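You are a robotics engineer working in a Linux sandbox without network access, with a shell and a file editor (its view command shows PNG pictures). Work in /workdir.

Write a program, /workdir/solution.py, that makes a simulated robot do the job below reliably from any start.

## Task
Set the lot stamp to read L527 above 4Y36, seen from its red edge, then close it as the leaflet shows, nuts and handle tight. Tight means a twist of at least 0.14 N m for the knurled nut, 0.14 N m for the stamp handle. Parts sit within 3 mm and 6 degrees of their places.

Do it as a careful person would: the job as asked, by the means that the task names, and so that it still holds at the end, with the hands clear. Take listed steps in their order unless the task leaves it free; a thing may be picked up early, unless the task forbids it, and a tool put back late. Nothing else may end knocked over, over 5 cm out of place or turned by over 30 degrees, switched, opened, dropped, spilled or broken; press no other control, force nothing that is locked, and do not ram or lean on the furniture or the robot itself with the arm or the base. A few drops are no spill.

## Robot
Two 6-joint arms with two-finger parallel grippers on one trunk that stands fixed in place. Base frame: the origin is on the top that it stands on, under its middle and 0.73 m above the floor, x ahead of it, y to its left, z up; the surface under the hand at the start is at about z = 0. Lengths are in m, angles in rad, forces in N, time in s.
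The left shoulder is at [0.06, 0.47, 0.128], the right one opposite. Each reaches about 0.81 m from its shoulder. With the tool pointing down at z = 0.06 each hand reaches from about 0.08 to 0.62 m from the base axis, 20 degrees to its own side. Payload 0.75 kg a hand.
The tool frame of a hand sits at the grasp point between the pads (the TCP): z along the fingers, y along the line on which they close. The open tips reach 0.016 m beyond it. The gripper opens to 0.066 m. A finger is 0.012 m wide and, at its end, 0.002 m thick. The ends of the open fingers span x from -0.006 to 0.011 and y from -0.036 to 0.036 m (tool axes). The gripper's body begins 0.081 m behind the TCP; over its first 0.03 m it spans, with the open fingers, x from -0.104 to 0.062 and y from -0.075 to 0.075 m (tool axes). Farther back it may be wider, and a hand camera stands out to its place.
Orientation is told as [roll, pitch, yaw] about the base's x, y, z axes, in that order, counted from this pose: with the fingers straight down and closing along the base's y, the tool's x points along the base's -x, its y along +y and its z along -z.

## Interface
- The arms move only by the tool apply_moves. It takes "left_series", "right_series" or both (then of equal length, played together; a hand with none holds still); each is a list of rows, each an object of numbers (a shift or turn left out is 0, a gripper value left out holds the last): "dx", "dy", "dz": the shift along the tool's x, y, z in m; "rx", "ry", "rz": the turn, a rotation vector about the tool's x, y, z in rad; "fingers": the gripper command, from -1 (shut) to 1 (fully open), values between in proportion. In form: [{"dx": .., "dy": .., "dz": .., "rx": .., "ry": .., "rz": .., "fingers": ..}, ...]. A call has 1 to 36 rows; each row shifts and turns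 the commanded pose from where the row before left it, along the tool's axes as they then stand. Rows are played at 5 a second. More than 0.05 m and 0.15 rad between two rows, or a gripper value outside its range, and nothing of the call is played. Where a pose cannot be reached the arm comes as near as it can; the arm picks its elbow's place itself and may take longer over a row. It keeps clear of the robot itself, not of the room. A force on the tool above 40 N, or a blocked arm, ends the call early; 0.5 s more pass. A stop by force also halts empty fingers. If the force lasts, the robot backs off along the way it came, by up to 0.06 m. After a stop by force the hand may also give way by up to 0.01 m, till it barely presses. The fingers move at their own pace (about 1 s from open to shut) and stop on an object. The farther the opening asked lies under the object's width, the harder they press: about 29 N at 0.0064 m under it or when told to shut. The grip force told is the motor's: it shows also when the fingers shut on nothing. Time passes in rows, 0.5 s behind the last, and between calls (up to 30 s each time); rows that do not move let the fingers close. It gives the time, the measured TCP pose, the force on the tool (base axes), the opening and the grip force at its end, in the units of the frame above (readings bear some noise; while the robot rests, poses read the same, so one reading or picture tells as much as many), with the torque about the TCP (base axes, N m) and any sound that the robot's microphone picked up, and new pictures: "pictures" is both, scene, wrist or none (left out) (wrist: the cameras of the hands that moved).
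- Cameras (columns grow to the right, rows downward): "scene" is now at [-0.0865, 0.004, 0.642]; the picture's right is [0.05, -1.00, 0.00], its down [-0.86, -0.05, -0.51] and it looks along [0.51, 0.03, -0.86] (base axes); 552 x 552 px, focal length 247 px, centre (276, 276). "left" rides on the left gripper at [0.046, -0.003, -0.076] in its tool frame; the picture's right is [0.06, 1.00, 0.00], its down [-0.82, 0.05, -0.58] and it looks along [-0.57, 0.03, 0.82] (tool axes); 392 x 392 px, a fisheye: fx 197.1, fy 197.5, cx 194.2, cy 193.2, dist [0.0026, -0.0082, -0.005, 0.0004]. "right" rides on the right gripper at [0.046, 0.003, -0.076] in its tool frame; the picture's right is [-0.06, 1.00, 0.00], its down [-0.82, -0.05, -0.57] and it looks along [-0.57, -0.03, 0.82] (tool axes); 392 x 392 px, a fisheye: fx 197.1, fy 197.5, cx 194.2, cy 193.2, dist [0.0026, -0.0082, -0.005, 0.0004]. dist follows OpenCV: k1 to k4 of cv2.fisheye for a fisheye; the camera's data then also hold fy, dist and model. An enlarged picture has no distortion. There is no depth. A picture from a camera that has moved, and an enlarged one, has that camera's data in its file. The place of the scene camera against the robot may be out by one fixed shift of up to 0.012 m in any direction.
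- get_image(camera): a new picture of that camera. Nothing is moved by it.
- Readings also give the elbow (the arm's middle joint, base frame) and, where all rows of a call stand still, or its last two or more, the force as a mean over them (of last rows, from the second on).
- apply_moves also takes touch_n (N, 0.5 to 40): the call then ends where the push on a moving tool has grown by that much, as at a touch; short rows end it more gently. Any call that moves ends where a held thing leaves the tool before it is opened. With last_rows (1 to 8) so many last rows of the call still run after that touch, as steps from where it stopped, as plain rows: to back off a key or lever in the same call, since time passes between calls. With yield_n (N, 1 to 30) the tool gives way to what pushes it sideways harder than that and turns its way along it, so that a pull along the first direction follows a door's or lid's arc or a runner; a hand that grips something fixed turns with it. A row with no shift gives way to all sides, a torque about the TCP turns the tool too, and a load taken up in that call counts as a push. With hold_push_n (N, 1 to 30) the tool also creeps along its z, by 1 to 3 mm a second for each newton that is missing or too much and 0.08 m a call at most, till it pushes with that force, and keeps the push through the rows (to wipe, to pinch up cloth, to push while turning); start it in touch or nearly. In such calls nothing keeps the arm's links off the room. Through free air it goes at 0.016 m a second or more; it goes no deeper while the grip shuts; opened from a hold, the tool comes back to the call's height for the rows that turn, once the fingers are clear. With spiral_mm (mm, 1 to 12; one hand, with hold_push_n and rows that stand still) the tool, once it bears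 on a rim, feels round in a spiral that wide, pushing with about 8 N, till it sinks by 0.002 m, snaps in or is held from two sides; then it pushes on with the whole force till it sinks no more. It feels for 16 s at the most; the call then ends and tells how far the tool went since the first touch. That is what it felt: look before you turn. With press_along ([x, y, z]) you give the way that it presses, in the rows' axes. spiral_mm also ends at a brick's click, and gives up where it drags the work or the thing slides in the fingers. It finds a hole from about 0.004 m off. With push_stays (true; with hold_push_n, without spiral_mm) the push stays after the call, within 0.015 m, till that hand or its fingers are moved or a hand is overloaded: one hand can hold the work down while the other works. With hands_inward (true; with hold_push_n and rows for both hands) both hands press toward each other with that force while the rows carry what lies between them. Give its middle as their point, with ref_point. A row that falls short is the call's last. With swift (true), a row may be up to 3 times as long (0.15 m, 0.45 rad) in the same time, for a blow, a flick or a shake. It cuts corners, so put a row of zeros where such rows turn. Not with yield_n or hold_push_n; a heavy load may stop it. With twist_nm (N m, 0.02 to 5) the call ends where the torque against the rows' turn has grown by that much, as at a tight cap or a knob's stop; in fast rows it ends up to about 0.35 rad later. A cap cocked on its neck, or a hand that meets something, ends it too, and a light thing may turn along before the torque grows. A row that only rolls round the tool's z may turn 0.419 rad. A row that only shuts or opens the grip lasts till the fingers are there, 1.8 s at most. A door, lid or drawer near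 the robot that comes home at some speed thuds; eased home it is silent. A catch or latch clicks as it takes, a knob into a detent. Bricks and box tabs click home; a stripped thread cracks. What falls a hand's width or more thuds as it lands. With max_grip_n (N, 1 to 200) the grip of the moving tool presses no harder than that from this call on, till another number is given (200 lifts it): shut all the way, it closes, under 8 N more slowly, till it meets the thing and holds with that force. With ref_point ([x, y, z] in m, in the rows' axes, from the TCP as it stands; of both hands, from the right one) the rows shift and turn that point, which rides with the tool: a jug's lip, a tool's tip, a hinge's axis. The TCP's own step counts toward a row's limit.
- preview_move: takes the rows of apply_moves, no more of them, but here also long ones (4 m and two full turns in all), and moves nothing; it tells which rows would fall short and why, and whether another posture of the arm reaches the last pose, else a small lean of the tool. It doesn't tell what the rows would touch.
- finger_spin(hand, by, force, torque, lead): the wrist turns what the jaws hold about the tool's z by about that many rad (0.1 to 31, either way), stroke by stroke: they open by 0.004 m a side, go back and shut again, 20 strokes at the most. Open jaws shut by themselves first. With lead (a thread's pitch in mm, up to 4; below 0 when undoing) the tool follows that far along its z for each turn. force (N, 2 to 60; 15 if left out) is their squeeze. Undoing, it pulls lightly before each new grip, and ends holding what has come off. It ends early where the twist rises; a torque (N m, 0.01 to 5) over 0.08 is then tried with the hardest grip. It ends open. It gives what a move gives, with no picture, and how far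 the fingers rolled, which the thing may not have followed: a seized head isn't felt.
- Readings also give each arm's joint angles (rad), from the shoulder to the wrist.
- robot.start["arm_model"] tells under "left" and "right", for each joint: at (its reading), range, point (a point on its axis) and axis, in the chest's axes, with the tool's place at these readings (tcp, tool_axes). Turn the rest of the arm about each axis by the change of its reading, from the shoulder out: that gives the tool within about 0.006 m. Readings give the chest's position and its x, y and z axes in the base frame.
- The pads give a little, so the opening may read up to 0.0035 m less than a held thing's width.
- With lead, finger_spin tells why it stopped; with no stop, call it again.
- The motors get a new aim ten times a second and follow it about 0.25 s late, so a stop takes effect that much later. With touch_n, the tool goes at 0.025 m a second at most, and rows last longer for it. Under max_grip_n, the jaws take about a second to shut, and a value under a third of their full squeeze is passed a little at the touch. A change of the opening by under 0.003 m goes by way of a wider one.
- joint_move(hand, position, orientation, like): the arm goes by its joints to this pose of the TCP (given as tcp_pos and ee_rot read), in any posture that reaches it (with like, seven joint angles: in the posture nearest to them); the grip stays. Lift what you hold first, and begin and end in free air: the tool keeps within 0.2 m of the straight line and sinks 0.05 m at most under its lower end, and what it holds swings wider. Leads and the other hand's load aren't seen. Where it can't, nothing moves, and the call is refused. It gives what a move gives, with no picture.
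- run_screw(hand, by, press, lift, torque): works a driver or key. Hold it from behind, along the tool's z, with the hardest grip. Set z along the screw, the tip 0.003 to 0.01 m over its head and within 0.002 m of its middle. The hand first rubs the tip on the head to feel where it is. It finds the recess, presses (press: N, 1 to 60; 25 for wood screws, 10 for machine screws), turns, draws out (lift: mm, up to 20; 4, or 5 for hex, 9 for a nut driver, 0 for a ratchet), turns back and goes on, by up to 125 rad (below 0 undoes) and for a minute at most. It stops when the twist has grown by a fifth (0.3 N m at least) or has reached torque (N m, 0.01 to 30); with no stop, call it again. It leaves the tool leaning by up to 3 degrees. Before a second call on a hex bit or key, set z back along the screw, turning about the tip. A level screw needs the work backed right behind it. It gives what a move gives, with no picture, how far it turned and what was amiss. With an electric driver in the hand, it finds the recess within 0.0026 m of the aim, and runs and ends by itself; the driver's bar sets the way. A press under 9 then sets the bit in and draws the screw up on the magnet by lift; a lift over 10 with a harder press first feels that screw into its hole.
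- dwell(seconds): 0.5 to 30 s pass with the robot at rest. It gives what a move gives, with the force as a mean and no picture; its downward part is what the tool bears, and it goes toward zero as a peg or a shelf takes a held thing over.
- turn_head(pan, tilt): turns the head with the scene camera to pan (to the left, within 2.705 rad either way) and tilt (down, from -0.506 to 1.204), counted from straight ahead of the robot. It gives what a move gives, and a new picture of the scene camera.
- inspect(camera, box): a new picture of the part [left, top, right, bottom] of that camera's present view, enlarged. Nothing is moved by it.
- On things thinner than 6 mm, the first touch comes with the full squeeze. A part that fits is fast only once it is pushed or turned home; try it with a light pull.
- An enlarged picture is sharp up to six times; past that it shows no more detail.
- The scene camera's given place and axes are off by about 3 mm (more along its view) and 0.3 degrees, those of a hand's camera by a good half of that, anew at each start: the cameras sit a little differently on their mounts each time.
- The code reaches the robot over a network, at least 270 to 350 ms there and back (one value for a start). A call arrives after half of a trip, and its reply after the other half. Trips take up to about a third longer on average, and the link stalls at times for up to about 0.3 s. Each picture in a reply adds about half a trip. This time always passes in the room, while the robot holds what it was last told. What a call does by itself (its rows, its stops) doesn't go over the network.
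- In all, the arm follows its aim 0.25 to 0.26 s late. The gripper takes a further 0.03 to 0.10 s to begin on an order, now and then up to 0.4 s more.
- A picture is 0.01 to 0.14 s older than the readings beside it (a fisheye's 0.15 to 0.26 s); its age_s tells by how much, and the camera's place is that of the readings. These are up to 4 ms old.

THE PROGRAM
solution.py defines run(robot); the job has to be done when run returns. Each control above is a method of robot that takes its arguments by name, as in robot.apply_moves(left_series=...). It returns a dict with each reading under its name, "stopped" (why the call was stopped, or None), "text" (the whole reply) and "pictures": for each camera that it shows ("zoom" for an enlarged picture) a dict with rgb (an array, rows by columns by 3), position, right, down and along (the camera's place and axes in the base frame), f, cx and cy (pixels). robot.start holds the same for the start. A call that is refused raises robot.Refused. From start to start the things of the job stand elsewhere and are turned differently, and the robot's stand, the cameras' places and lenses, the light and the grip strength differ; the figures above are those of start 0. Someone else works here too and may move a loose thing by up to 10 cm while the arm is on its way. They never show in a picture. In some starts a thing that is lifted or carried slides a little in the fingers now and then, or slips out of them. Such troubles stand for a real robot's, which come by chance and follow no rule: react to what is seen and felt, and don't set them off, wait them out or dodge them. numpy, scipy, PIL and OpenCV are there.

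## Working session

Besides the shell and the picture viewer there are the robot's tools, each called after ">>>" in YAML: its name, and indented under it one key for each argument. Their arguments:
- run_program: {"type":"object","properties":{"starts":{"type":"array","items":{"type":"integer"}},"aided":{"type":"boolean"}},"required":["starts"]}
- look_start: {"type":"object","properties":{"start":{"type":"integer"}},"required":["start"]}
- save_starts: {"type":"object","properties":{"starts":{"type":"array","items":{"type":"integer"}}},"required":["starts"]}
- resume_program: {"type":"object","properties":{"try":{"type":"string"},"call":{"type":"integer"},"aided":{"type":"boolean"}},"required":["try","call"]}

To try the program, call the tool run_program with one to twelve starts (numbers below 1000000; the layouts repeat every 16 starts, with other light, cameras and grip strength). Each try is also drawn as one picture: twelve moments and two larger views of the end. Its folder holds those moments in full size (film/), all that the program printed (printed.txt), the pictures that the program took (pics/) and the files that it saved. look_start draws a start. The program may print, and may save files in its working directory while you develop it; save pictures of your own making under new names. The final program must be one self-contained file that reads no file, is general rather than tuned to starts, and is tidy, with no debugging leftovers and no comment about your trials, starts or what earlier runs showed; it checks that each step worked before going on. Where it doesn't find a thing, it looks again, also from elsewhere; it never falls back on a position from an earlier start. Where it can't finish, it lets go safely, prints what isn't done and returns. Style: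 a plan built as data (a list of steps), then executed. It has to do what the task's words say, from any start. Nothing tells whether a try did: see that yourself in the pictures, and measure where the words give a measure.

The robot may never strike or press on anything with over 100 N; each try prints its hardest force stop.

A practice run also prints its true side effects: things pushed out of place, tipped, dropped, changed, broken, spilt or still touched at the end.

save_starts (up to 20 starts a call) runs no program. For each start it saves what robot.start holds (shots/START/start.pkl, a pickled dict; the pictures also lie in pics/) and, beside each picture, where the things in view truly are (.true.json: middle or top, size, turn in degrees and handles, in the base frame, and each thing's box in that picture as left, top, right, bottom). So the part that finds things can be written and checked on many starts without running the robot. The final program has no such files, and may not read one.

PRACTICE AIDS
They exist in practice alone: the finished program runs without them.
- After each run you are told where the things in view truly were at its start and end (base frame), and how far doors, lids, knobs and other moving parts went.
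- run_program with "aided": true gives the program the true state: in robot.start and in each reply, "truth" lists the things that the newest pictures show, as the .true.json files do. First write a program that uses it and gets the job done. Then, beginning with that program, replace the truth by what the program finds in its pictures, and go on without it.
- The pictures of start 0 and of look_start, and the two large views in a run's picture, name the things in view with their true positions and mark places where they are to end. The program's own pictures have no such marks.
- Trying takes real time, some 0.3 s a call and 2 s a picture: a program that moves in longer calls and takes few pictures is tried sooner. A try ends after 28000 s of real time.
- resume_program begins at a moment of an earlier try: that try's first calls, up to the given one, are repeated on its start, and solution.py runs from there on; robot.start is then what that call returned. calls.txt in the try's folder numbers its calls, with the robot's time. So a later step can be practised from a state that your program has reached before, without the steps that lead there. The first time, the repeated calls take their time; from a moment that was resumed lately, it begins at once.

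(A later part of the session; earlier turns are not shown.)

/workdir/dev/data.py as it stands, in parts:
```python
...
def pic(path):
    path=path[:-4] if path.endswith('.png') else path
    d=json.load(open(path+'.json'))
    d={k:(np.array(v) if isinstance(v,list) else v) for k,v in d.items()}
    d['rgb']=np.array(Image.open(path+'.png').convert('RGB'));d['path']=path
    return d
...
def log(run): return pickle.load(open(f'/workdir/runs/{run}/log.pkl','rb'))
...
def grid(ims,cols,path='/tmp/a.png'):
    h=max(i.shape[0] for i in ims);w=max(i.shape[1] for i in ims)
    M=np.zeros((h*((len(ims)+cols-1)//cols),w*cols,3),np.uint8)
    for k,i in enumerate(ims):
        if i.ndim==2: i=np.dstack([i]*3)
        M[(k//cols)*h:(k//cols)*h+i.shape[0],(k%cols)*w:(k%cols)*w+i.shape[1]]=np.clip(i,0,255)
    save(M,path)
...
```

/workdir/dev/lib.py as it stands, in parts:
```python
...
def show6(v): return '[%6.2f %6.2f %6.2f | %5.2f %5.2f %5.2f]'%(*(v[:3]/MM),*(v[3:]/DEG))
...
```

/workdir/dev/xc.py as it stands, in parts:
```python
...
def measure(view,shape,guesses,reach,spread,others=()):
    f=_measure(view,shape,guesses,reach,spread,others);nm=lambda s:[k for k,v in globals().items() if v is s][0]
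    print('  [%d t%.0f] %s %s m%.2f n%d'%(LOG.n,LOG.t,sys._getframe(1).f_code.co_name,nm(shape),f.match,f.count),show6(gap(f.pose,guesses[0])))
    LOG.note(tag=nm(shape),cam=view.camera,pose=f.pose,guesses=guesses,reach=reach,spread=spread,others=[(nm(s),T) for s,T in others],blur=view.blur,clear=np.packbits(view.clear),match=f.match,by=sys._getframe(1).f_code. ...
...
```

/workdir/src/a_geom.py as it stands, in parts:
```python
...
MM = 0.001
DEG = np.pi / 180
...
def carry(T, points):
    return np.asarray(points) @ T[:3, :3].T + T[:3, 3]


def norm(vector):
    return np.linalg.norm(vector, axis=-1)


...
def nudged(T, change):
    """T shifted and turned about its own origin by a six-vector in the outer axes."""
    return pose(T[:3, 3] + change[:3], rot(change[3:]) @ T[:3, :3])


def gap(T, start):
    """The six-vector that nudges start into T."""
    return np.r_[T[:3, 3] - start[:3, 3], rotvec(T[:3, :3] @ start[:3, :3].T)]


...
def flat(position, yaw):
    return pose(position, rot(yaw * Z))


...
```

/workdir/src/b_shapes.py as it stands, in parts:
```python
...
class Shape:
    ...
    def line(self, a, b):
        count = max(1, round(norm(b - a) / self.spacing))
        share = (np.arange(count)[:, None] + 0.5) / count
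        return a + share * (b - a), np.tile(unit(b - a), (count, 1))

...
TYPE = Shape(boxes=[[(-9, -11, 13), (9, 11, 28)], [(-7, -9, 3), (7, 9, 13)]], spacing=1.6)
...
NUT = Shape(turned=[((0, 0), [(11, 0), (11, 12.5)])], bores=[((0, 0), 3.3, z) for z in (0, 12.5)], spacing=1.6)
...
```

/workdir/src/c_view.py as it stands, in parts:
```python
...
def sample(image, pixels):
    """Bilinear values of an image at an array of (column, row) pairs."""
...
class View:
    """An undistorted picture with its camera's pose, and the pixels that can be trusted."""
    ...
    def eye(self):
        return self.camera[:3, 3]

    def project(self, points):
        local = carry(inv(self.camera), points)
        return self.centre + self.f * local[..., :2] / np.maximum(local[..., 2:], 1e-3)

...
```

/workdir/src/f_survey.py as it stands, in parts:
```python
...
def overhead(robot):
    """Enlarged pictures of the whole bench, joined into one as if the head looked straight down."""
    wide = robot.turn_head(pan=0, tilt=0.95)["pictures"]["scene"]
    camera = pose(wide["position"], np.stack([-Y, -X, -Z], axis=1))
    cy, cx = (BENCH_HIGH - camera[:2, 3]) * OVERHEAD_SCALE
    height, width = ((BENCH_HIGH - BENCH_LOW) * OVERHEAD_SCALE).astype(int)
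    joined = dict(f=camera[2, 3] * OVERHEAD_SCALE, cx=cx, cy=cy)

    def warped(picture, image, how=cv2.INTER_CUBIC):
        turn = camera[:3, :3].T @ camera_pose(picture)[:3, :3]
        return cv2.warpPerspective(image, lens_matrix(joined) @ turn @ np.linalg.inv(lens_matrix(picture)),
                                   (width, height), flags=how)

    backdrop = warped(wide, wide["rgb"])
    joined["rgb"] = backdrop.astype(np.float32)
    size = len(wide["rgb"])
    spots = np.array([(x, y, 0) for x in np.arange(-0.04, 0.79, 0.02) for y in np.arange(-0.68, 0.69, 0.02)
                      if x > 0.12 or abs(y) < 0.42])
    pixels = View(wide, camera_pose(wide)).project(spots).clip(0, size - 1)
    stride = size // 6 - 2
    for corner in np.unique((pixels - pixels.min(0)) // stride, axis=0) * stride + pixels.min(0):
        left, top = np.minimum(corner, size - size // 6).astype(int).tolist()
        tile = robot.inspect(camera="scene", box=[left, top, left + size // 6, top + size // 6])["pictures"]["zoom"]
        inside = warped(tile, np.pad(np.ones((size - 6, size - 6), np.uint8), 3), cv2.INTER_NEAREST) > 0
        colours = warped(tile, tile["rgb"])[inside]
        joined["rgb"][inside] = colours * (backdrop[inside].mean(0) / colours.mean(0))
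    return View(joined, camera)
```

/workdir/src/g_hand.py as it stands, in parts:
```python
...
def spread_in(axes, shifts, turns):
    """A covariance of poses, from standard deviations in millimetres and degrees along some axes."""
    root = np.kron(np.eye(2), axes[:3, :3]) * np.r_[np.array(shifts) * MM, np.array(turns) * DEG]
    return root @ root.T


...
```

>>> run_program:
  starts: [32,34,36,38,39,40,41,42,43,47]
  aided: true

```text
start 32: the program ran to its end; ended at 33 s after 23 calls; force stops 0; side effects: none; picture: runs/015_start32/film.png
truly, at the start (base frame, m): stamp frame middle [0.296, -0.077, 0.024], turned -46.0 degrees; two type middle [0.38, 0.283, 0.022], turned -36.0 degrees; three type middle [0.331, 0.077, 0.014], turned -153.0 degrees; four type middle [0.192, 0.238, 0.022], turned 20.0 degrees; five type middle [0.221, 0.457, 0.014], turned -58.0 degrees; six type middle [0.288, 0.16, 0.022], turned 75.0 degrees; seven type middle [0.284, 0.052, 0.014], turned -70.0 degrees; letter l type middle [0.46, 0.361, 0.022], turned -149.0 degrees; letter y type middle [0.463, 0.265, 0.022], turned -67.0 degrees; stamp back plate middle [0.369, -0.258, 0.024], turned -139.0 degrees; knurled nut middle [0.399, -0.474, 0.015], turned -42.0 degrees; knurled nut middle [0.412, -0.382, 0.015], turned 157.0 degrees; stamp handle middle [0.43, -0.056, 0.029], turned 72.0 degrees; nine type middle [0.333, 0.185, 0.022], turned -90.0 degrees; eight type middle [0.333, 0.245, 0.022], turned -90.0 degrees; lot stamp parts board middle [0.311, -0.353, 0.004], turned -91.0 degrees
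truly, at the end (base frame, m): stamp frame middle [0.296, -0.077, 0.024], turned -46.0 degrees; two type middle [0.38, 0.283, 0.022], turned -36.0 degrees; three type middle [0.331, 0.077, 0.014], turned -153.0 degrees; four type middle [0.192, 0.238, 0.022], turned 20.0 degrees; five type middle [0.221, 0.457, 0.014], turned -58.0 degrees; six type middle [0.288, 0.16, 0.022], turned 75.0 degrees; seven type middle [0.284, 0.052, 0.014], turned -70.0 degrees; letter l type middle [0.46, 0.361, 0.022], turned -149.0 degrees; letter y type middle [0.463, 0.265, 0.022], turned -67.0 degrees; stamp back plate middle [0.369, -0.258, 0.024], turned -139.0 degrees; knurled nut middle [0.399, -0.474, 0.015], turned -42.0 degrees; knurled nut middle [0.412, -0.382, 0.015], turned 157.0 degrees; stamp handle middle [0.43, -0.056, 0.029], turned 72.0 degrees; lot stamp parts board middle [0.311, -0.353, 0.004], turned -91.0 degrees; letter m type middle [0.248, 0.305, 0.022], turned -90.0 degrees; lot stamp parts board middle [0.333, 0.275, 0.007], turned -90.0 degrees

start 34: the program ran to its end; ended at 33 s after 25 calls; force stops 0; side effects: none; picture: runs/015_start34/film.png
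truly, at the start (base frame, m): stamp frame middle [0.369, -0.019, 0.024], turned -92.0 degrees; two type middle [0.365, 0.517, 0.014], turned 99.0 degrees; three type middle [0.178, 0.244, 0.014], turned 2.0 degrees; four type middle [0.449, 0.048, 0.014], turned -114.0 degrees; five type middle [0.569, 0.325, 0.014], turned 89.0 degrees; six type middle [0.197, 0.182, 0.014], turned -82.0 degrees; seven type middle [0.1, 0.299, 0.014], turned -49.0 degrees; letter l type middle [0.419, 0.099, 0.014], turned 19.0 degrees; letter y type middle [0.675, 0.315, 0.014], turned -151.0 degrees; stamp back plate middle [0.287, -0.266, 0.024], turned -79.0 degrees; knurled nut middle [0.247, -0.131, 0.007], turned 116.0 degrees; knurled nut middle [0.429, -0.25, 0.015], turned 69.0 degrees; stamp handle middle [0.266, -0.507, 0.029], turned -129.0 degrees; nine type middle [0.383, 0.235, 0.022], turned -90.0 degrees; lot stamp parts board middle [0.383, -0.305, 0.004], turned -90.0 degrees; lot stamp leaflet middle [0.633, 0.01, 0.133], turned -90.0 degrees
truly, at the end (base frame, m): stamp frame middle [0.369, -0.019, 0.024], turned -92.0 degrees; two type middle [0.365, 0.517, 0.014], turned 99.0 degrees; three type middle [0.178, 0.244, 0.014], turned 2.0 degrees; four type middle [0.449, 0.048, 0.014], turned -114.0 degrees; five type middle [0.569, 0.325, 0.014], turned 89.0 degrees; six type middle [0.197, 0.182, 0.014], turned -82.0 degrees; seven type middle [0.1, 0.299, 0.014], turned -49.0 degrees; letter l type middle [0.419, 0.099, 0.014], turned 19.0 degrees; letter y type middle [0.675, 0.315, 0.014], turned -151.0 degrees; stamp back plate middle [0.287, -0.266, 0.024], turned -79.0 degrees; knurled nut middle [0.247, -0.131, 0.007], turned 116.0 degrees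; knurled nut middle [0.429, -0.25, 0.015], turned 69.0 degrees; stamp handle middle [0.266, -0.507, 0.029], turned -129.0 degrees; letter m type middle [0.298, 0.355, 0.022], turned -90.0 degrees; blue jersey middle [0.141, -0.79, 0.022], its own corners (two of the hem, then the upper outer ends) [[0.191, -0.767, 0.003], [0.137, -0.796, 0.002], [0.109, -0.728, 0.001], [0.185, -0.905, 0.002]], the middle of its top edge [0.096, -0.825, 0.002], 22% lying open; lot stamp parts board middle [0.383, 0.325, 0.007], turned -90.0 degrees

start 36: the program ran to its end; ended at 36 s after 26 calls; force stops 0; side effects: none; picture: runs/015_start36/film.png
truly, at the start (base frame, m): stamp frame middle [0.184, 0.011, 0.024], turned -29.0 degrees; two type middle [0.463, 0.14, 0.014], turned -60.0 degrees; three type middle [0.127, 0.247, 0.014], turned 114.0 degrees; four type middle [0.393, 0.458, 0.022], turned 29.0 degrees; five type middle [0.512, 0.38, 0.022], turned -151.0 degrees; six type middle [0.19, 0.204, 0.014], turned -73.0 degrees; seven type middle [0.41, 0.149, 0.014], turned 129.0 degrees; letter l type middle [0.33, 0.157, 0.014], turned 75.0 degrees; letter y type middle [0.437, 0.49, 0.014], turned 81.0 degrees; stamp back plate middle [0.244, -0.217, 0.024], turned 98.0 degrees; knurled nut middle [0.466, -0.287, 0.015], turned -110.0 degrees; knurled nut middle [0.411, 0.083, 0.007], turned -35.0 degrees; stamp handle middle [0.407, -0.446, 0.037], turned 12.0 degrees; nine type middle [0.383, 0.235, 0.022], turned -90.0 degrees; eight type middle [0.383, 0.295, 0.022], turned -90.0 degrees; lot stamp parts board middle [0.383, 0.325, 0.007], turned -90.0 degrees
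truly, at the end (base frame, m): stamp frame middle [0.184, 0.011, 0.024], turned -29.0 degrees; two type middle [0.463, 0.14, 0.014], turned -60.0 degrees; three type middle [0.127, 0.247, 0.014], turned 114.0 degrees; four type middle [0.393, 0.458, 0.022], turned 29.0 degrees; five type middle [0.512, 0.38, 0.022], turned -151.0 degrees; six type middle [0.19, 0.204, 0.014], turned -73.0 degrees; seven type middle [0.41, 0.149, 0.014], turned 129.0 degrees; letter l type middle [0.33, 0.157, 0.014], turned 75.0 degrees; letter y type middle [0.437, 0.49, 0.014], turned 81.0 degrees; stamp back plate middle [0.244, -0.217, 0.024], turned 98.0 degrees; knurled nut middle [0.466, -0.287, 0.015], turned -110.0 degrees; knurled nut middle [0.411, 0.083, 0.007], turned -35.0 degrees; stamp handle middle [0.407, -0.446, 0.037], turned 12.0 degrees; letter m type middle [0.298, 0.355, 0.022], turned -90.0 degrees; blue jersey middle [0.141, -0.79, 0.022], its own corners (two of the hem, then the upper outer ends) [[0.191, -0.767, 0.003], [0.137, -0.796, 0.002], [0.109, -0.728, 0.001], [0.185, -0.905, 0.002]], the middle of its top edge [0.096, -0.825, 0.002], 22% lying open; lot stamp parts board middle [0.37, -0.341, 0.004], turned -92.0 degrees

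start 38: the program ran to its end; ended at 33 s after 25 calls; force stops 0; side effects: none; picture: runs/015_start38/film.png
truly, at the start (base frame, m): stamp frame middle [0.36, -0.074, 0.024], turned -91.0 degrees; two type middle [0.204, 0.452, 0.022], turned 52.0 degrees; three type middle [0.452, 0.061, 0.014], turned -116.0 degrees; four type middle [0.526, 0.474, 0.014], turned 76.0 degrees; five type middle [0.32, 0.072, 0.014], turned -50.0 degrees; six type middle [0.089, 0.251, 0.014], turned 30.0 degrees; seven type middle [0.397, 0.062, 0.014], turned -157.0 degrees; letter l type middle [0.449, 0.378, 0.022], turned -79.0 degrees; letter y type middle [0.551, 0.399, 0.014], turned 173.0 degrees; stamp back plate middle [0.336, -0.416, 0.024], turned 116.0 degrees; knurled nut middle [0.179, -0.243, 0.015], turned 66.0 degrees; knurled nut middle [0.452, -0.264, 0.015], turned 119.0 degrees; stamp handle middle [0.113, -0.136, 0.029], turned 42.0 degrees; nine type middle [0.333, 0.235, 0.022], turned -90.0 degrees; eight type middle [0.333, 0.295, 0.022], turned -90.0 degrees; lot stamp leaflet middle [0.583, 0.01, 0.133], turned -90.0 degrees
truly, at the end (base frame, m): stamp frame middle [0.36, -0.074, 0.024], turned -91.0 degrees; two type middle [0.204, 0.452, 0.022], turned 52.0 degrees; three type middle [0.452, 0.061, 0.014], turned -116.0 degrees; four type middle [0.526, 0.474, 0.014], turned 76.0 degrees; five type middle [0.32, 0.072, 0.014], turned -50.0 degrees; six type middle [0.089, 0.251, 0.014], turned 30.0 degrees; seven type middle [0.397, 0.062, 0.014], turned -157.0 degrees; letter l type middle [0.449, 0.378, 0.022], turned -79.0 degrees; letter y type middle [0.551, 0.399, 0.014], turned 173.0 degrees; stamp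 back plate middle [0.336, -0.416, 0.024], turned 116.0 degrees; knurled nut middle [0.179, -0.243, 0.015], turned 66.0 degrees; knurled nut middle [0.452, -0.264, 0.015], turned 119.0 degrees; stamp handle middle [0.113, -0.136, 0.029], turned 42.0 degrees; letter m type middle [0.248, 0.355, 0.022], turned -90.0 degrees; lot stamp parts board middle [0.309, -0.316, 0.004], turned -94.0 degrees; blue jersey middle [0.092, -0.79, 0.022], its own corners (two of the hem, then the upper outer ends) [[0.142, -0.767, 0.003], [0.088, -0.796, 0.002], [0.059, -0.728, 0.001], [0.135, -0.905, 0.002]], the middle of its top edge [0.046, -0.825, 0.002], 22% lying open

start 39: the program ran to its end; ended at 31 s after 23 calls; force stops 0; side effects: none; picture: runs/015_start39/film.png
truly, at the start (base frame, m): stamp frame middle [0.196, -0.01, 0.024], turned -10.0 degrees; two type middle [0.54, 0.341, 0.014], turned -112.0 degrees; three type middle [0.303, 0.246, 0.022], turned 179.0 degrees; four type middle [0.452, 0.303, 0.022], turned 178.0 degrees; five type middle [0.083, 0.262, 0.014], turned -117.0 degrees; six type middle [0.239, 0.209, 0.014], turned 176.0 degrees; seven type middle [0.491, 0.305, 0.014], turned 122.0 degrees; letter l type middle [0.247, 0.53, 0.014], turned -28.0 degrees; letter y type middle [0.288, 0.589, 0.014], turned 87.0 degrees; stamp back plate middle [0.388, -0.093, 0.021], turned -179.0 degrees; knurled nut middle [0.39, 0.103, 0.007], turned -128.0 degrees; knurled nut middle [0.131, -0.185, 0.007], turned -178.0 degrees; stamp handle middle [0.351, -0.286, 0.037], turned -72.0 degrees; nine type middle [0.333, 0.285, 0.022], turned -90.0 degrees; lot stamp parts board middle [0.333, -0.255, 0.004], turned -90.0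 degrees; eight type middle [0.333, 0.345, 0.022], turned -90.0 degrees
truly, at the end (base frame, m): stamp frame middle [0.196, -0.01, 0.024], turned -10.0 degrees; two type middle [0.54, 0.341, 0.014], turned -112.0 degrees; three type middle [0.303, 0.246, 0.022], turned 179.0 degrees; four type middle [0.452, 0.303, 0.022], turned 178.0 degrees; five type middle [0.083, 0.262, 0.014], turned -117.0 degrees; six type middle [0.239, 0.209, 0.014], turned 176.0 degrees; seven type middle [0.491, 0.305, 0.014], turned 122.0 degrees; letter l type middle [0.247, 0.53, 0.014], turned -28.0 degrees; letter y type middle [0.288, 0.589, 0.014], turned 87.0 degrees; stamp back plate middle [0.388, -0.093, 0.021], turned -179.0 degrees; knurled nut middle [0.39, 0.103, 0.007], turned -128.0 degrees; knurled nut middle [0.131, -0.185, 0.007], turned -178.0 degrees; stamp handle middle [0.351, -0.286, 0.037], turned -72.0 degrees; letter m type middle [0.248, 0.405, 0.022], turned -90.0 degrees; blue jersey middle [0.092, -0.74, 0.022], its own corners (two of the hem, then the upper outer ends) [[0.142, -0.717, 0.003], [0.088, -0.746, 0.002], [0.059, -0.678, 0.001], [0.135, -0.855, 0.002]], the middle of its top edge [0.046, -0.775, 0.002], 22% lying open; lot stamp parts board middle [0.333, 0.375, 0.007], turned -90.0 degrees

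start 40: the program ran to its end; ended at 33 s after 25 calls; force stops 0; side effects: none; picture: runs/015_start40/film.png
truly, at the start (base frame, m): stamp frame middle [0.172, -0.028, 0.024], turned -63.0 degrees; two type middle [0.333, -0.022, 0.014], turned 99.0 degrees; three type middle [0.42, 0.333, 0.022], turned -5.0 degrees; four type middle [0.103, 0.265, 0.014], turned 112.0 degrees; five type middle [0.246, 0.533, 0.014], turned -47.0 degrees; six type middle [0.299, 0.153, 0.014], turned -106.0 degrees; seven type middle [0.331, 0.233, 0.022], turned -23.0 degrees; letter l type middle [0.398, 0.089, 0.014], turned -63.0 degrees; letter y type middle [0.224, 0.417, 0.022], turned 171.0 degrees; stamp back plate middle [0.438, -0.286, 0.023], turned -24.0 degrees; knurled nut middle [0.281, -0.316, 0.015], turned 177.0 degrees; knurled nut middle [0.354, -0.189, 0.015], turned -139.0 degrees; stamp handle middle [0.298, -0.432, 0.037], turned -8.0 degrees; lot stamp leaflet middle [0.533, 0.01, 0.133], turned -90.0 degrees; nine type middle [0.283, 0.235, 0.022], turned -90.0 degrees; lot stamp parts board middle [0.283, -0.305, 0.004], turned -90.0 degrees
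truly, at the end (base frame, m): stamp frame middle [0.172, -0.028, 0.024], turned -63.0 degrees; two type middle [0.333, -0.022, 0.014], turned 99.0 degrees; three type middle [0.42, 0.333, 0.022], turned -5.0 degrees; four type middle [0.103, 0.265, 0.014], turned 112.0 degrees; five type middle [0.246, 0.533, 0.014], turned -47.0 degrees; six type middle [0.299, 0.153, 0.014], turned -106.0 degrees; seven type middle [0.331, 0.233, 0.022], turned -23.0 degrees; letter l type middle [0.398, 0.089, 0.014], turned -63.0 degrees; letter y type middle [0.224, 0.417, 0.022], turned 171.0 degrees; stamp back plate middle [0.438, -0.286, 0.023], turned -24.0 degrees; knurled nut middle [0.281, -0.316, 0.015], turned 177.0 degrees; knurled nut middle [0.354, -0.189, 0.015], turned -139.0 degrees; stamp handle middle [0.298, -0.432, 0.037], turned -8.0 degrees; letter m type middle [0.198, 0.355, 0.022], turned -90.0 degrees; lot stamp parts board middle [0.283, 0.325, 0.007], turned -90.0 degrees; eight type middle [0.283, 0.295, 0.022], turned -90.0 degrees

start 41: the program ran to its end; ended at 30 s after 26 calls; force stops 0; side effects: none; picture: runs/015_start41/film.png
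truly, at the start (base frame, m): stamp frame middle [0.217, 0.12, 0.024], turned -128.0 degrees; two type middle [0.466, 0.373, 0.022], turned 36.0 degrees; three type middle [0.384, 0.561, 0.014], turned -109.0 degrees; four type middle [0.372, 0.324, 0.022], turned -43.0 degrees; five type middle [0.397, 0.082, 0.014], turned -40.0 degrees; six type middle [0.366, 0.164, 0.014], turned -2.0 degrees; seven type middle [0.358, 0.203, 0.011], turned -180.0 degrees; letter l type middle [0.22, 0.274, 0.022], turned 136.0 degrees; letter y type middle [0.54, 0.416, 0.014], turned -98.0 degrees; stamp back plate middle [0.249, -0.368, 0.024], turned -141.0 degrees; knurled nut middle [0.213, -0.233, 0.015], turned 80.0 degrees; knurled nut middle [0.355, -0.063, 0.007], turned 92.0 degrees; stamp handle middle [0.254, -0.094, 0.029], turned -111.0 degrees; lot stamp parts board middle [0.322, -0.276, 0.004], turned -89.0 degrees; lot stamp leaflet middle [0.583, 0.06, 0.133], turned -90.0 degrees; nine type middle [0.333, 0.285, 0.022], turned -90.0 degrees
truly, at the end (base frame, m): stamp frame middle [0.217, 0.12, 0.024], turned -128.0 degrees; two type middle [0.466, 0.373, 0.022], turned 36.0 degrees; three type middle [0.384, 0.561, 0.014], turned -109.0 degrees; four type middle [0.372, 0.324, 0.022], turned -43.0 degrees; five type middle [0.397, 0.082, 0.014], turned -40.0 degrees; six type middle [0.366, 0.164, 0.014], turned -2.0 degrees; seven type middle [0.358, 0.203, 0.011], turned -180.0 degrees; letter l type middle [0.22, 0.274, 0.022], turned 136.0 degrees; letter y type middle [0.54, 0.416, 0.014], turned -98.0 degrees; stamp back plate middle [0.249, -0.368, 0.024], turned -141.0 degrees; knurled nut middle [0.213, -0.233, 0.015], turned 80.0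 degrees; knurled nut middle [0.355, -0.063, 0.007], turned 92.0 degrees; stamp handle middle [0.254, -0.094, 0.029], turned -111.0 degrees; letter m type middle [0.248, 0.405, 0.022], turned -90.0 degrees; lot stamp parts board middle [0.333, 0.375, 0.007], turned -90.0 degrees; blue jersey middle [0.092, -0.74, 0.022], its own corners (two of the hem, then the upper outer ends) [[0.142, -0.717, 0.003], [0.088, -0.746, 0.002], [0.059, -0.678, 0.001], [0.135, -0.855, 0.002]], the middle of its top edge [0.046, -0.775, 0.002], 22% lying open

start 42: the program ran to its end; ended at 32 s after 23 calls; force stops 0; side effects: none; picture: runs/015_start42/film.png
truly, at the start (base frame, m): stamp frame middle [0.195, 0.037, 0.024], turned -27.0 degrees; two type middle [0.341, 0.136, 0.014], turned -155.0 degrees; three type middle [0.515, 0.352, 0.022], turned -111.0 degrees; four type middle [0.465, 0.117, 0.014], turned 125.0 degrees; five type middle [0.512, 0.198, 0.022], turned 100.0 degrees; six type middle [0.144, 0.273, 0.014], turned 73.0 degrees; seven type middle [0.319, 0.505, 0.009], turned 60.0 degrees; letter l type middle [0.207, 0.174, 0.014], turned -12.0 degrees; letter y type middle [0.34, -0.05, 0.014], turned 96.0 degrees; stamp back plate middle [0.395, -0.393, 0.024], turned -17.0 degrees; knurled nut middle [0.347, -0.197, 0.015], turned 177.0 degrees; knurled nut middle [0.438, 0.008, 0.007], turned 10.0 degrees; stamp handle middle [0.288, -0.129, 0.029], turned -177.0 degrees; nine type middle [0.383, 0.235, 0.022], turned -90.0 degrees; eight type middle [0.383, 0.295, 0.022], turned -90.0 degrees; lot stamp parts board middle [0.383, 0.325, 0.007], turned -90.0 degrees
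truly, at the end (base frame, m): stamp frame middle [0.195, 0.037, 0.024], turned -27.0 degrees; two type middle [0.341, 0.136, 0.014], turned -155.0 degrees; three type middle [0.515, 0.352, 0.022], turned -111.0 degrees; four type middle [0.465, 0.117, 0.014], turned 125.0 degrees; five type middle [0.512, 0.198, 0.022], turned 100.0 degrees; six type middle [0.144, 0.273, 0.014], turned 73.0 degrees; seven type middle [0.319, 0.505, 0.009], turned 60.0 degrees; letter l type middle [0.207, 0.174, 0.014], turned -12.0 degrees; letter y type middle [0.34, -0.05, 0.014], turned 96.0 degrees; stamp back plate middle [0.395, -0.393, 0.024], turned -17.0 degrees; knurled nut middle [0.347, -0.197, 0.015], turned 177.0 degrees; knurled nut middle [0.438, 0.008, 0.007], turned 10.0 degrees; stamp handle middle [0.288, -0.129, 0.029], turned -177.0 degrees; letter m type middle [0.298, 0.355, 0.022], turned -90.0 degrees; blue jersey middle [0.141, -0.79, 0.022], its own corners (two of the hem, then the upper outer ends) [[0.191, -0.767, 0.003], [0.137, -0.796, 0.002], [0.109, -0.728, 0.001], [0.185, -0.905, 0.002]], the middle of its top edge [0.096, -0.825, 0.002], 22% lying open; lot stamp parts board middle [0.36, -0.321, 0.004], turned -91.0 degrees

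start 43: the program ran to its end; ended at 31 s after 24 calls; force stops 0; side effects: none; picture: runs/015_start43/film.png
truly, at the start (base frame, m): stamp frame middle [0.187, 0.147, 0.024], turned 161.0 degrees; two type middle [0.309, 0.595, 0.014], turned -156.0 degrees; three type middle [0.346, 0.548, 0.009], turned -86.0 degrees; four type middle [0.203, 0.285, 0.014], turned -4.0 degrees; five type middle [0.509, 0.195, 0.014], turned 175.0 degrees; six type middle [0.502, 0.491, 0.022], turned -118.0 degrees; seven type middle [0.428, 0.32, 0.022], turned 90.0 degrees; letter l type middle [0.193, 0.441, 0.014], turned -90.0 degrees; letter y type middle [0.429, 0.205, 0.011], turned -39.0 degrees; stamp back plate middle [0.408, 0.051, 0.016], turned 130.0 degrees; knurled nut middle [0.243, -0.246, 0.015], turned 5.0 degrees; knurled nut middle [0.424, -0.095, 0.007], turned -168.0 degrees; stamp handle middle [0.485, -0.212, 0.037], turned -168.0 degrees; eight type middle [0.383, 0.345, 0.022], turned -90.0 degrees; letter m type middle [0.298, 0.405, 0.022], turned -90.0 degrees; nine type middle [0.383, 0.285, 0.022], turned -90.0 degrees
truly, at the end (base frame, m): stamp frame middle [0.187, 0.147, 0.024], turned 161.0 degrees; two type middle [0.309, 0.595, 0.014], turned -156.0 degrees; three type middle [0.346, 0.548, 0.009], turned -86.0 degrees; four type middle [0.203, 0.285, 0.014], turned -4.0 degrees; five type middle [0.509, 0.195, 0.014], turned 175.0 degrees; six type middle [0.502, 0.491, 0.022], turned -118.0 degrees; seven type middle [0.428, 0.32, 0.022], turned 90.0 degrees; letter l type middle [0.193, 0.441, 0.014], turned -90.0 degrees; letter y type middle [0.429, 0.205, 0.011], turned -39.0 degrees; stamp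 back plate middle [0.408, 0.051, 0.016], turned 130.0 degrees; knurled nut middle [0.243, -0.246, 0.015], turned 5.0 degrees; knurled nut middle [0.424, -0.095, 0.007], turned -168.0 degrees; stamp handle middle [0.485, -0.212, 0.037], turned -168.0 degrees; letter m type middle [0.298, 0.405, 0.022], turned -90.0 degrees; blue jersey middle [0.142, -0.74, 0.022], its own corners (two of the hem, then the upper outer ends) [[0.192, -0.717, 0.003], [0.138, -0.746, 0.002], [0.109, -0.678, 0.001], [0.185, -0.855, 0.002]], the middle of its top edge [0.096, -0.775, 0.002], 22% lying open; lot stamp parts board middle [0.383, 0.375, 0.007], turned -90.0 degrees

start 47: the program ran to its end; ended at 30 s after 25 calls; force stops 0; side effects: none; picture: runs/015_start47/film.png
truly, at the start (base frame, m): stamp frame middle [0.168, -0.112, 0.024], turned -173.0 degrees; two type middle [0.029, 0.201, 0.014], turned 101.0 degrees; three type middle [0.067, 0.13, 0.014], turned 81.0 degrees; four type middle [0.402, -0.063, 0.014], turned -100.0 degrees; five type middle [0.34, -0.058, 0.014], turned -36.0 degrees; six type middle [0.28, 0.073, 0.014], turned 54.0 degrees; seven type middle [0.231, 0.175, 0.022], turned 149.0 degrees; letter l type middle [0.423, 0.266, 0.022], turned -116.0 degrees; letter y type middle [0.223, 0.111, 0.014], turned -11.0 degrees; stamp back plate middle [0.201, -0.473, 0.024], turned 84.0 degrees; knurled nut middle [0.365, 0.071, 0.007], turned 97.0 degrees; knurled nut middle [0.321, -0.007, 0.007], turned 110.0 degrees; stamp handle middle [0.189, -0.261, 0.037], turned -133.0 degrees; lot stamp parts board middle [0.271, -0.388, 0.004], turned -93.0 degrees; lot stamp parts board middle [0.283, 0.275, 0.007],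 turned -90.0 degrees; eight type middle [0.283, 0.245, 0.022], turned -90.0 degrees
truly, at the end (base frame, m): stamp frame middle [0.168, -0.112, 0.024], turned -173.0 degrees; two type middle [0.029, 0.201, 0.014], turned 101.0 degrees; three type middle [0.067, 0.13, 0.014], turned 81.0 degrees; four type middle [0.402, -0.063, 0.014], turned -100.0 degrees; five type middle [0.34, -0.058, 0.014], turned -36.0 degrees; six type middle [0.28, 0.073, 0.014], turned 54.0 degrees; seven type middle [0.231, 0.175, 0.022], turned 149.0 degrees; letter l type middle [0.423, 0.266, 0.022], turned -116.0 degrees; letter y type middle [0.223, 0.111, 0.014], turned -11.0 degrees; stamp back plate middle [0.201, -0.473, 0.024], turned 84.0 degrees; knurled nut middle [0.365, 0.071, 0.007], turned 97.0 degrees; knurled nut middle [0.321, -0.007, 0.007], turned 110.0 degrees; stamp handle middle [0.189, -0.261, 0.037], turned -133.0 degrees; lot stamp parts board middle [0.271, -0.388, 0.004], turned -93.0 degrees; letter m type middle [0.198, 0.305, 0.022], turned -90.0 degrees; lot stamp parts board middle [0.283, 0.275, 0.007], turned -90.0 degrees
```

```bash
cd /workdir/dev; cat > sv.py <<'E'
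from lib import *
import time
SIGN=dict(two='2',three='3',four='4',five='5',six='6',seven='7',eight='8',nine='9',l='L',y='Y',m='M')
RUNS=[f'015_start{s}' for s in (32,34,36,38,39,40,41,42,43,47)]
class Replay:
    def __init__(s,run,after=0):
        F=sorted(glob.glob(f'/workdir/runs/{run}/pics/*.png'),key=lambda p:int(os.path.basename(p).split('_')[0]))
        i=[i for i,f in enumerate(F) if 'scene' in f and not os.path.basename(f).startswith('000')][after];s.F=iter(F[i:])
    def turn_head(s,**k):return {'pictures':{'scene':pic(next(s.F))}}
    def inspect(s,**k):return {'pictures':{'zoom':pic(next(s.F))}}
def top(run,after=0):
    c=f'/tmp/top_{run}_{after}.pkl'
    if not os.path.exists(c):
        v=overhead(Replay(run,after));pickle.dump((dict(rgb=v.rgb.clip(0,255).round().astype(np.uint8),f=v.f,cx=v.centre[0]+.5,cy=v.centre[1]+.5),v.camera),open(c,'wb'))
    return View(*pickle.load(open(c,'rb')))
def alltruth(run):
    out=[]
    for n,k,r in log(run):
        tr=r.get('truth') or [];tr=tr['things'] if isinstance(tr,dict) else tr
        for t in tr:
            if 'centre' in t and not any(o['name']==t['name'] and norm(np.subtract(o['centre'],t['centre']))<.004 for o in out):out.append(t)
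    return out
E
cat > m.py <<'E'
from sv import *
ims=[]
for r in RUNS:
    t=time.time();v=top(r);ims.append(cv2.resize(v.rgb,None,fx=.19,fy=.19,interpolation=cv2.INTER_AREA))
    print(r,'%.1f'%(time.time()-t),[(t['name'][:14],t['centre'],t.get('size')) for t in alltruth(r) if not any(k in t['name'] for k in('type','nut','plate','frame','handle','jersey','board'))][:3])
grid(ims[:9],3)
print({t['name'] for r in RUNS for t in alltruth(r)})
print({t['name']:(t['size'],t['foot_top_z']) for t in alltruth(RUNS[1]) if 'size' in t})
E
python3 m.py; cat ../runs/015_*/out.txt
```

```text
015_start32 1.8 [('lot stamp leaf', [0.583, -0.04, 0.133], [0.42, 0.193, 0.265])]
015_start34 1.9 [('lot stamp leaf', [0.633, 0.01, 0.133], [0.42, 0.193, 0.265])]
015_start36 1.7 [('lot stamp leaf', [0.633, 0.01, 0.133], [0.42, 0.193, 0.265])]
015_start38 1.9 [('lot stamp leaf', [0.583, 0.01, 0.133], [0.42, 0.193, 0.265])]
015_start39 1.6 [('lot stamp leaf', [0.583, 0.06, 0.133], [0.42, 0.193, 0.265])]
015_start40 1.8 [('lot stamp leaf', [0.533, 0.01, 0.133], [0.42, 0.193, 0.265]), ('carton of purp', [0.597, -0.171, 0.495], [0.07, 0.07, 0.05])]
015_start41 1.8 [('lot stamp leaf', [0.583, 0.06, 0.133], [0.42, 0.193, 0.265])]
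015_start42 1.7 [('lot stamp leaf', [0.633, 0.01, 0.133], [0.42, 0.193, 0.265])]
015_start43 1.6 [('lot stamp leaf', [0.633, 0.06, 0.133], [0.42, 0.193, 0.265])]
015_start47 1.8 []
{'eight type', 'three type', 'nine type', 'stamp frame', 'blue jersey', 'letter y type', 'five type', 'stamp back plate', 'lot stamp leaflet', 'letter l type', 'stamp handle', 'knurled nut', 'letter m type', 'two type', 'six type', 'four type', 'carton of purple buttons', 'seven type', 'lot stamp parts board'}
{'stamp frame': ([0.152, 0.089, 0.047], [0.0, 0.047]), 'two type': ([0.018, 0.022, 0.028], [0.0, 0.028]), 'three type': ([0.018, 0.022, 0.028], [0.0, 0.028]), 'four type': ([0.018, 0.022, 0.028], [0.0, 0.028]), 'five type': ([0.018, 0.022, 0.028], [0.0, 0.028]), 'six type': ([0.018, 0.022, 0.028], [0.0, 0.028]), 'seven type': ([0.018, 0.022, 0.028], [0.0, 0.028]), 'letter l type': ([0.018, 0.022, 0.028], [0.0, 0.028]), 'letter y type': ([0.018, 0.022, 0.028], [0.0, 0.028]), 'stamp back plate': ([0.152, 0.08, 0.032], [0.008, 0.04]), 'knurled nut': ([0.022, 0.022, 0.013], [0.008, 0.021]), 'stamp handle': ([0.038, 0.038, 0.058], [0.0, 0.058]), 'nine type': ([0.018, 0.022, 0.028], [0.008, 0.036]), 'lot stamp parts board': ([0.27, 0.29, 0.014], [0.0, 0.014]), 'lot stamp leaflet': ([0.42, 0.193, 0.265], [0.0, 0.265]), 'eight type': ([0.018, 0.022, 0.028], [0.008, 0.036]), 'letter m type': ([0.018, 0.022, 0.028], [0.008, 0.036])}
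```

View /tmp/a.png

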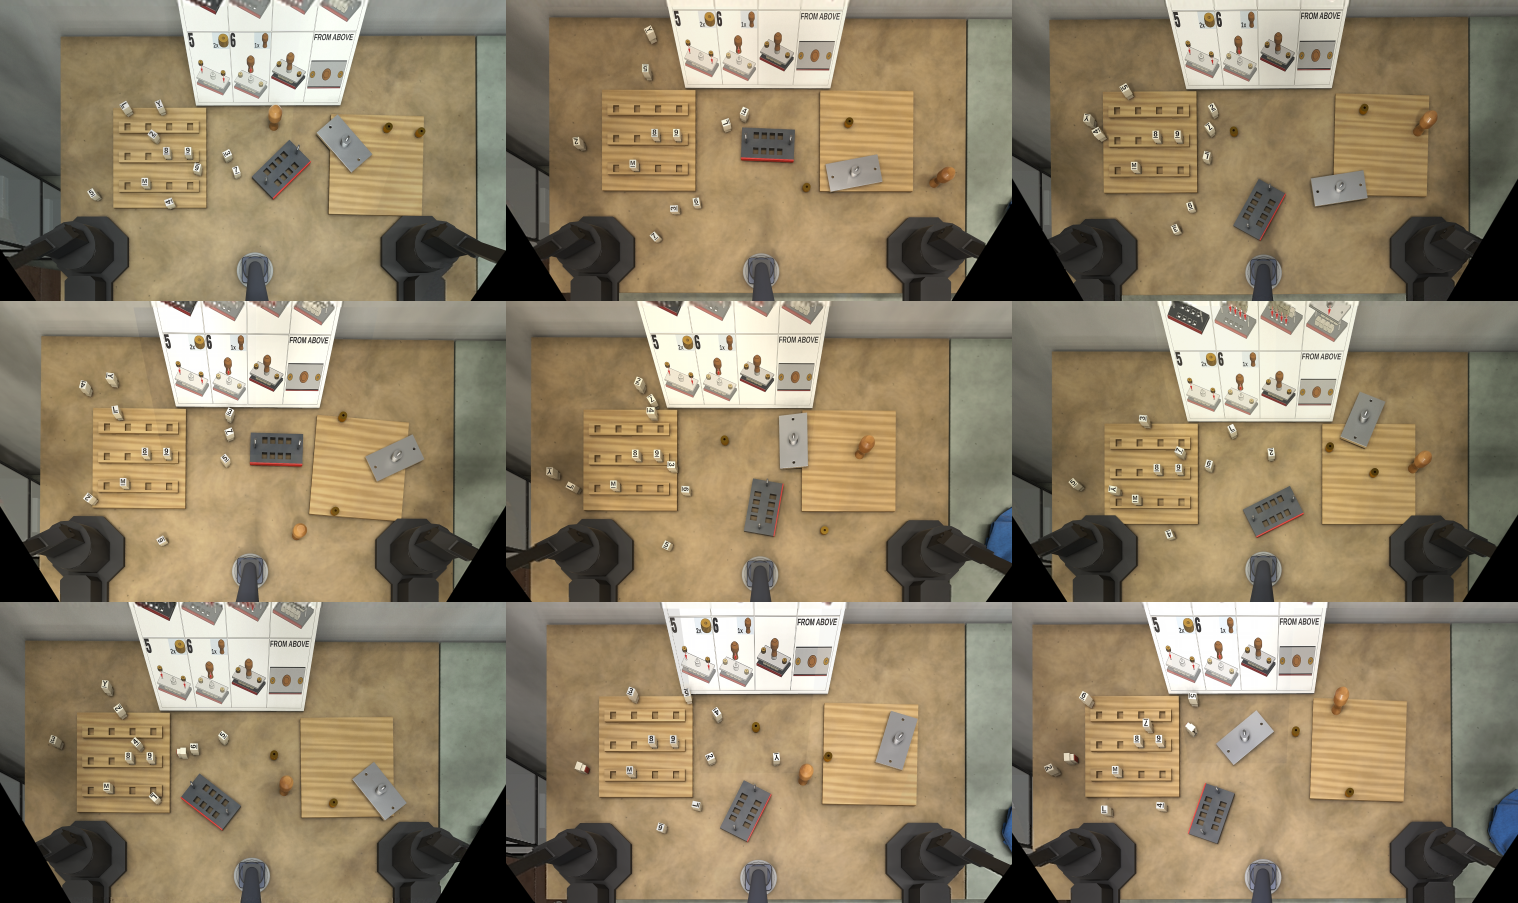

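```bash
cd /workdir/dev; cat > m.py <<'E'
from sv import *
ims=[]
for r in (RUNS[6],RUNS[4]):
    v=top(r);c=np.log(cv2.GaussianBlur(v.rgb,(0,0),1.5)+4);c-=np.median(c[500:1200,600:2100].reshape(-1,3),0)
    u=c[...,0]-c[...,2];w=c[...,0]-c[...,1];l=c[...,1]
    for m,k in((u,200),(w,500)):
        ims.append(cv2.applyColorMap(cv2.resize((128+k*m).clip(0,255).astype(np.uint8),None,fx=.28,fy=.28,interpolation=cv2.INTER_AREA),cv2.COLORMAP_JET)[...,::-1])
grid(ims,2)
for r in RUNS:
    v=top(r);c=np.log(cv2.GaussianBlur(v.rgb,(0,0),1.5)+4);m=np.median(c[500:1200,600:2100].reshape(-1,3),0);print(np.exp(m))
E
python3 m.py
```

```text
[172.47 153.02 112.81]
[177.05 148.45 103.1 ]
[153.61 131.16  92.38]
[189.7  160.09 113.59]
[183.03 152.67 105.1 ]
[177.63 150.98 104.49]
[165.37 143.9  103.56]
[189.71 161.13 119.58]
[189.17 160.62 118.82]
[176.16 147.45 107.98]
```

View /tmp/a.png

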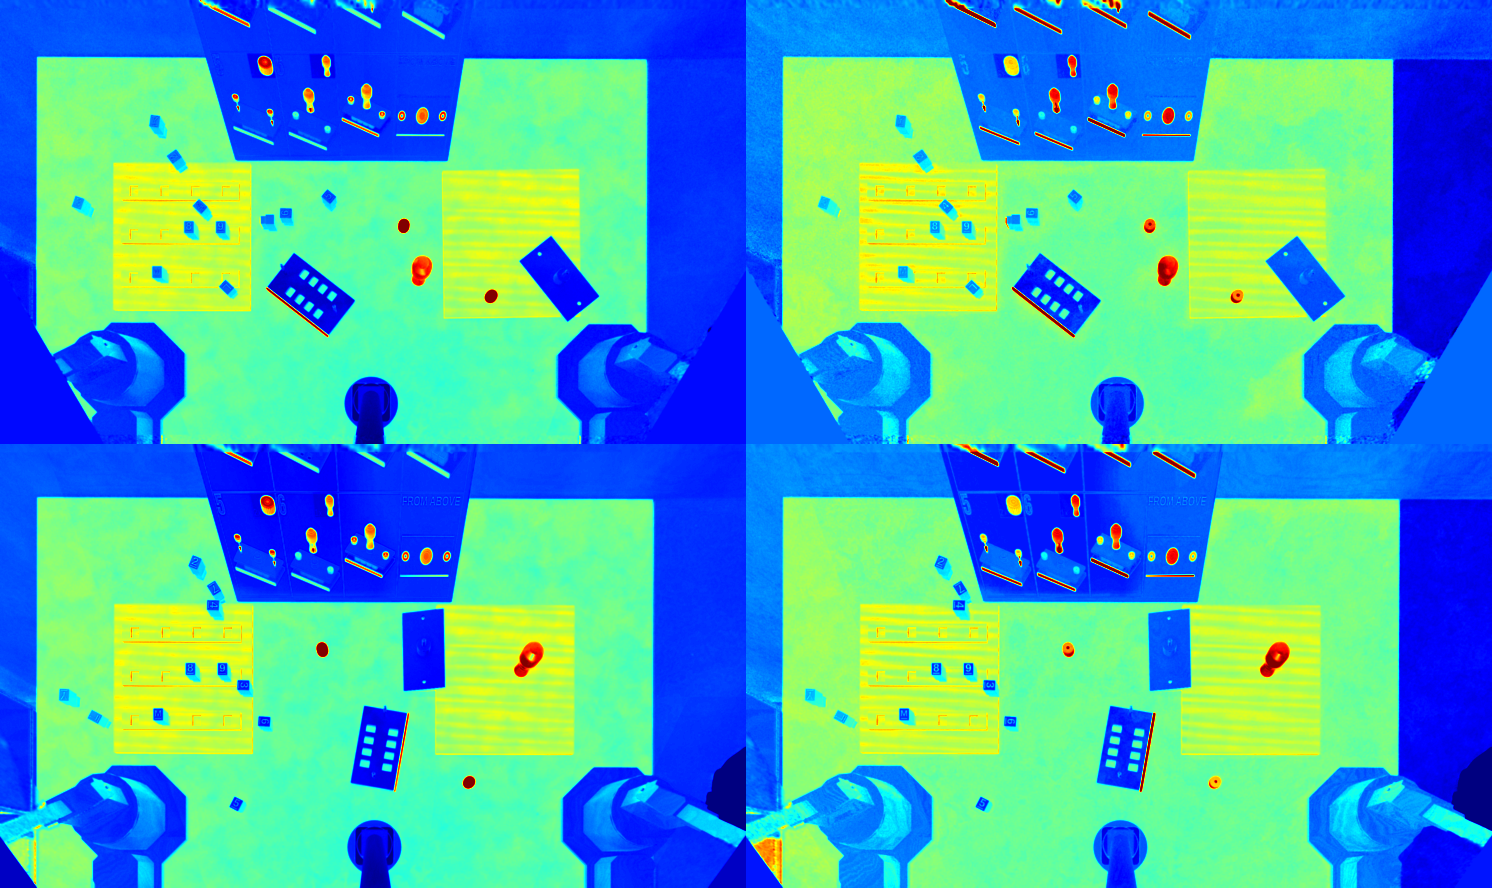

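```bash
cd /workdir/dev; cat > m.py <<'E'
from sv import *
def tpose(t): return flat([*t['centre'][:2],t['foot_top_z'][0]],t['yaw']*DEG)
cams={};crops={}
for r in RUNS:
    v=top(r);A=[];B=[]
    for t in alltruth(r):
        if 'type' in t['name'] and t['tilt']==0 and t['name'].split()[-2] not in('m','eight','nine'):
            f=measure(v,TYPE,[tpose(t)],.014,spread_in(np.eye(3),(3,3,.1),(.1,.1,.5)))
            if f.match>.4:A.append(carry(tpose(t),[0,0,.024]));B.append(v.project(carry(f.pose,[0,0,.024])))
        if 'nut' in t['name']:
            f=measure(v,NUT,[tpose(t)],.016,spread_in(np.eye(3),(3,3,.1),(.1,.1,.5)))
            if f.match>.4:A.append(carry(tpose(t),[0,0,.01]));B.append(v.project(carry(f.pose,[0,0,.01])))
    c0=v.camera;A=np.array(A);B=np.array(B)
    def res(x):
        v.camera=nudged(c0,x*np.r_[[.008]*3,[.3*DEG]*3]);return np.r_[x,(v.project(A)-B).ravel()]
    s=least_squares(res,np.zeros(6),loss='soft_l1');res(s.x);cams[r]=v.camera
    print(r,len(A),show6(gap(v.camera,c0)),'rms px %.2f'%s.fun[6:].std(),'raw max mm %.1f'%(norm(res(np.zeros(6))[6:].reshape(-1,2)).max()/1.8))
pickle.dump(cams,open('/tmp/cams.pkl','wb'))
def ortho(v,c,h,z,k=1.9):
    g=np.arange(-h*k,h*k)/k*MM;P=np.stack(np.meshgrid(c[0]-g,c[1]-g,indexing='ij'),-1);im=np.ascontiguousarray((255*(sample(v.rgb,v.project(np.dstack([P,np.full(P.shape[:2],z)]))).clip(0,255)/255)**.6).astype(np.uint8))
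    for a in range(-h//20*20,h,20):
        p=int((h-a)*k);cv2.line(im,(p,0),(p,8),(255,0,0));cv2.line(im,(0,p),(8,p),(255,0,0));cv2.putText(im,str(a),(10,p+3),0,.3,(255,0,0));cv2.putText(im,str(a),(p-8,18),0,.3,(255,0,0))
        for b in range(-h//20*20,h,20):cv2.circle(im,(p,int((h-b)*k)),1,(0,255,0))
    return im
r=RUNS[1];v=top(r);v.camera=cams[r]
grid([ortho(v,(.06,.47),120,.02),ortho(v,(.06,-.47),120,.02),ortho(v,(.383,.325),160,.014,1.5)],3)
E
python3 m.py
```

```text
015_start32 10 [ -3.67   4.80   1.24 |  0.05 -0.10 -0.12] rms px 0.39 raw max mm 6.2
015_start34 10 [  1.52   6.25   1.32 | -0.06  0.18  0.10] rms px 0.55 raw max mm 7.5
015_start36 10 [  5.63  -3.82  -1.27 |  0.07  0.19 -0.38] rms px 0.53 raw max mm 10.2
015_start38 10 [ -4.93  -6.73   4.66 | -0.18 -0.13  0.34] rms px 0.33 raw max mm 9.6
015_start39 10 [  5.33   2.07  -1.04 |  0.03  0.03  0.16] rms px 0.44 raw max mm 6.1
015_start40 10 [ -7.65  -4.61   1.09 |  0.01  0.01 -0.01] rms px 0.51 raw max mm 9.2
015_start41 9 [  5.67  -2.91   4.29 | -0.02  0.02  0.13] rms px 0.56 raw max mm 9.1
015_start42 9 [ 12.02  -3.45  -3.54 |  0.18 -0.08  0.01] rms px 0.50 raw max mm 12.6
015_start43 8 [  8.03  -4.48  -4.94 | -0.04 -0.26 -0.27] rms px 0.41 raw max mm 15.5
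015_start47 10 [ -4.84  12.19  -0.38 |  0.21 -0.00 -0.22] rms px 0.55 raw max mm 15.4
```

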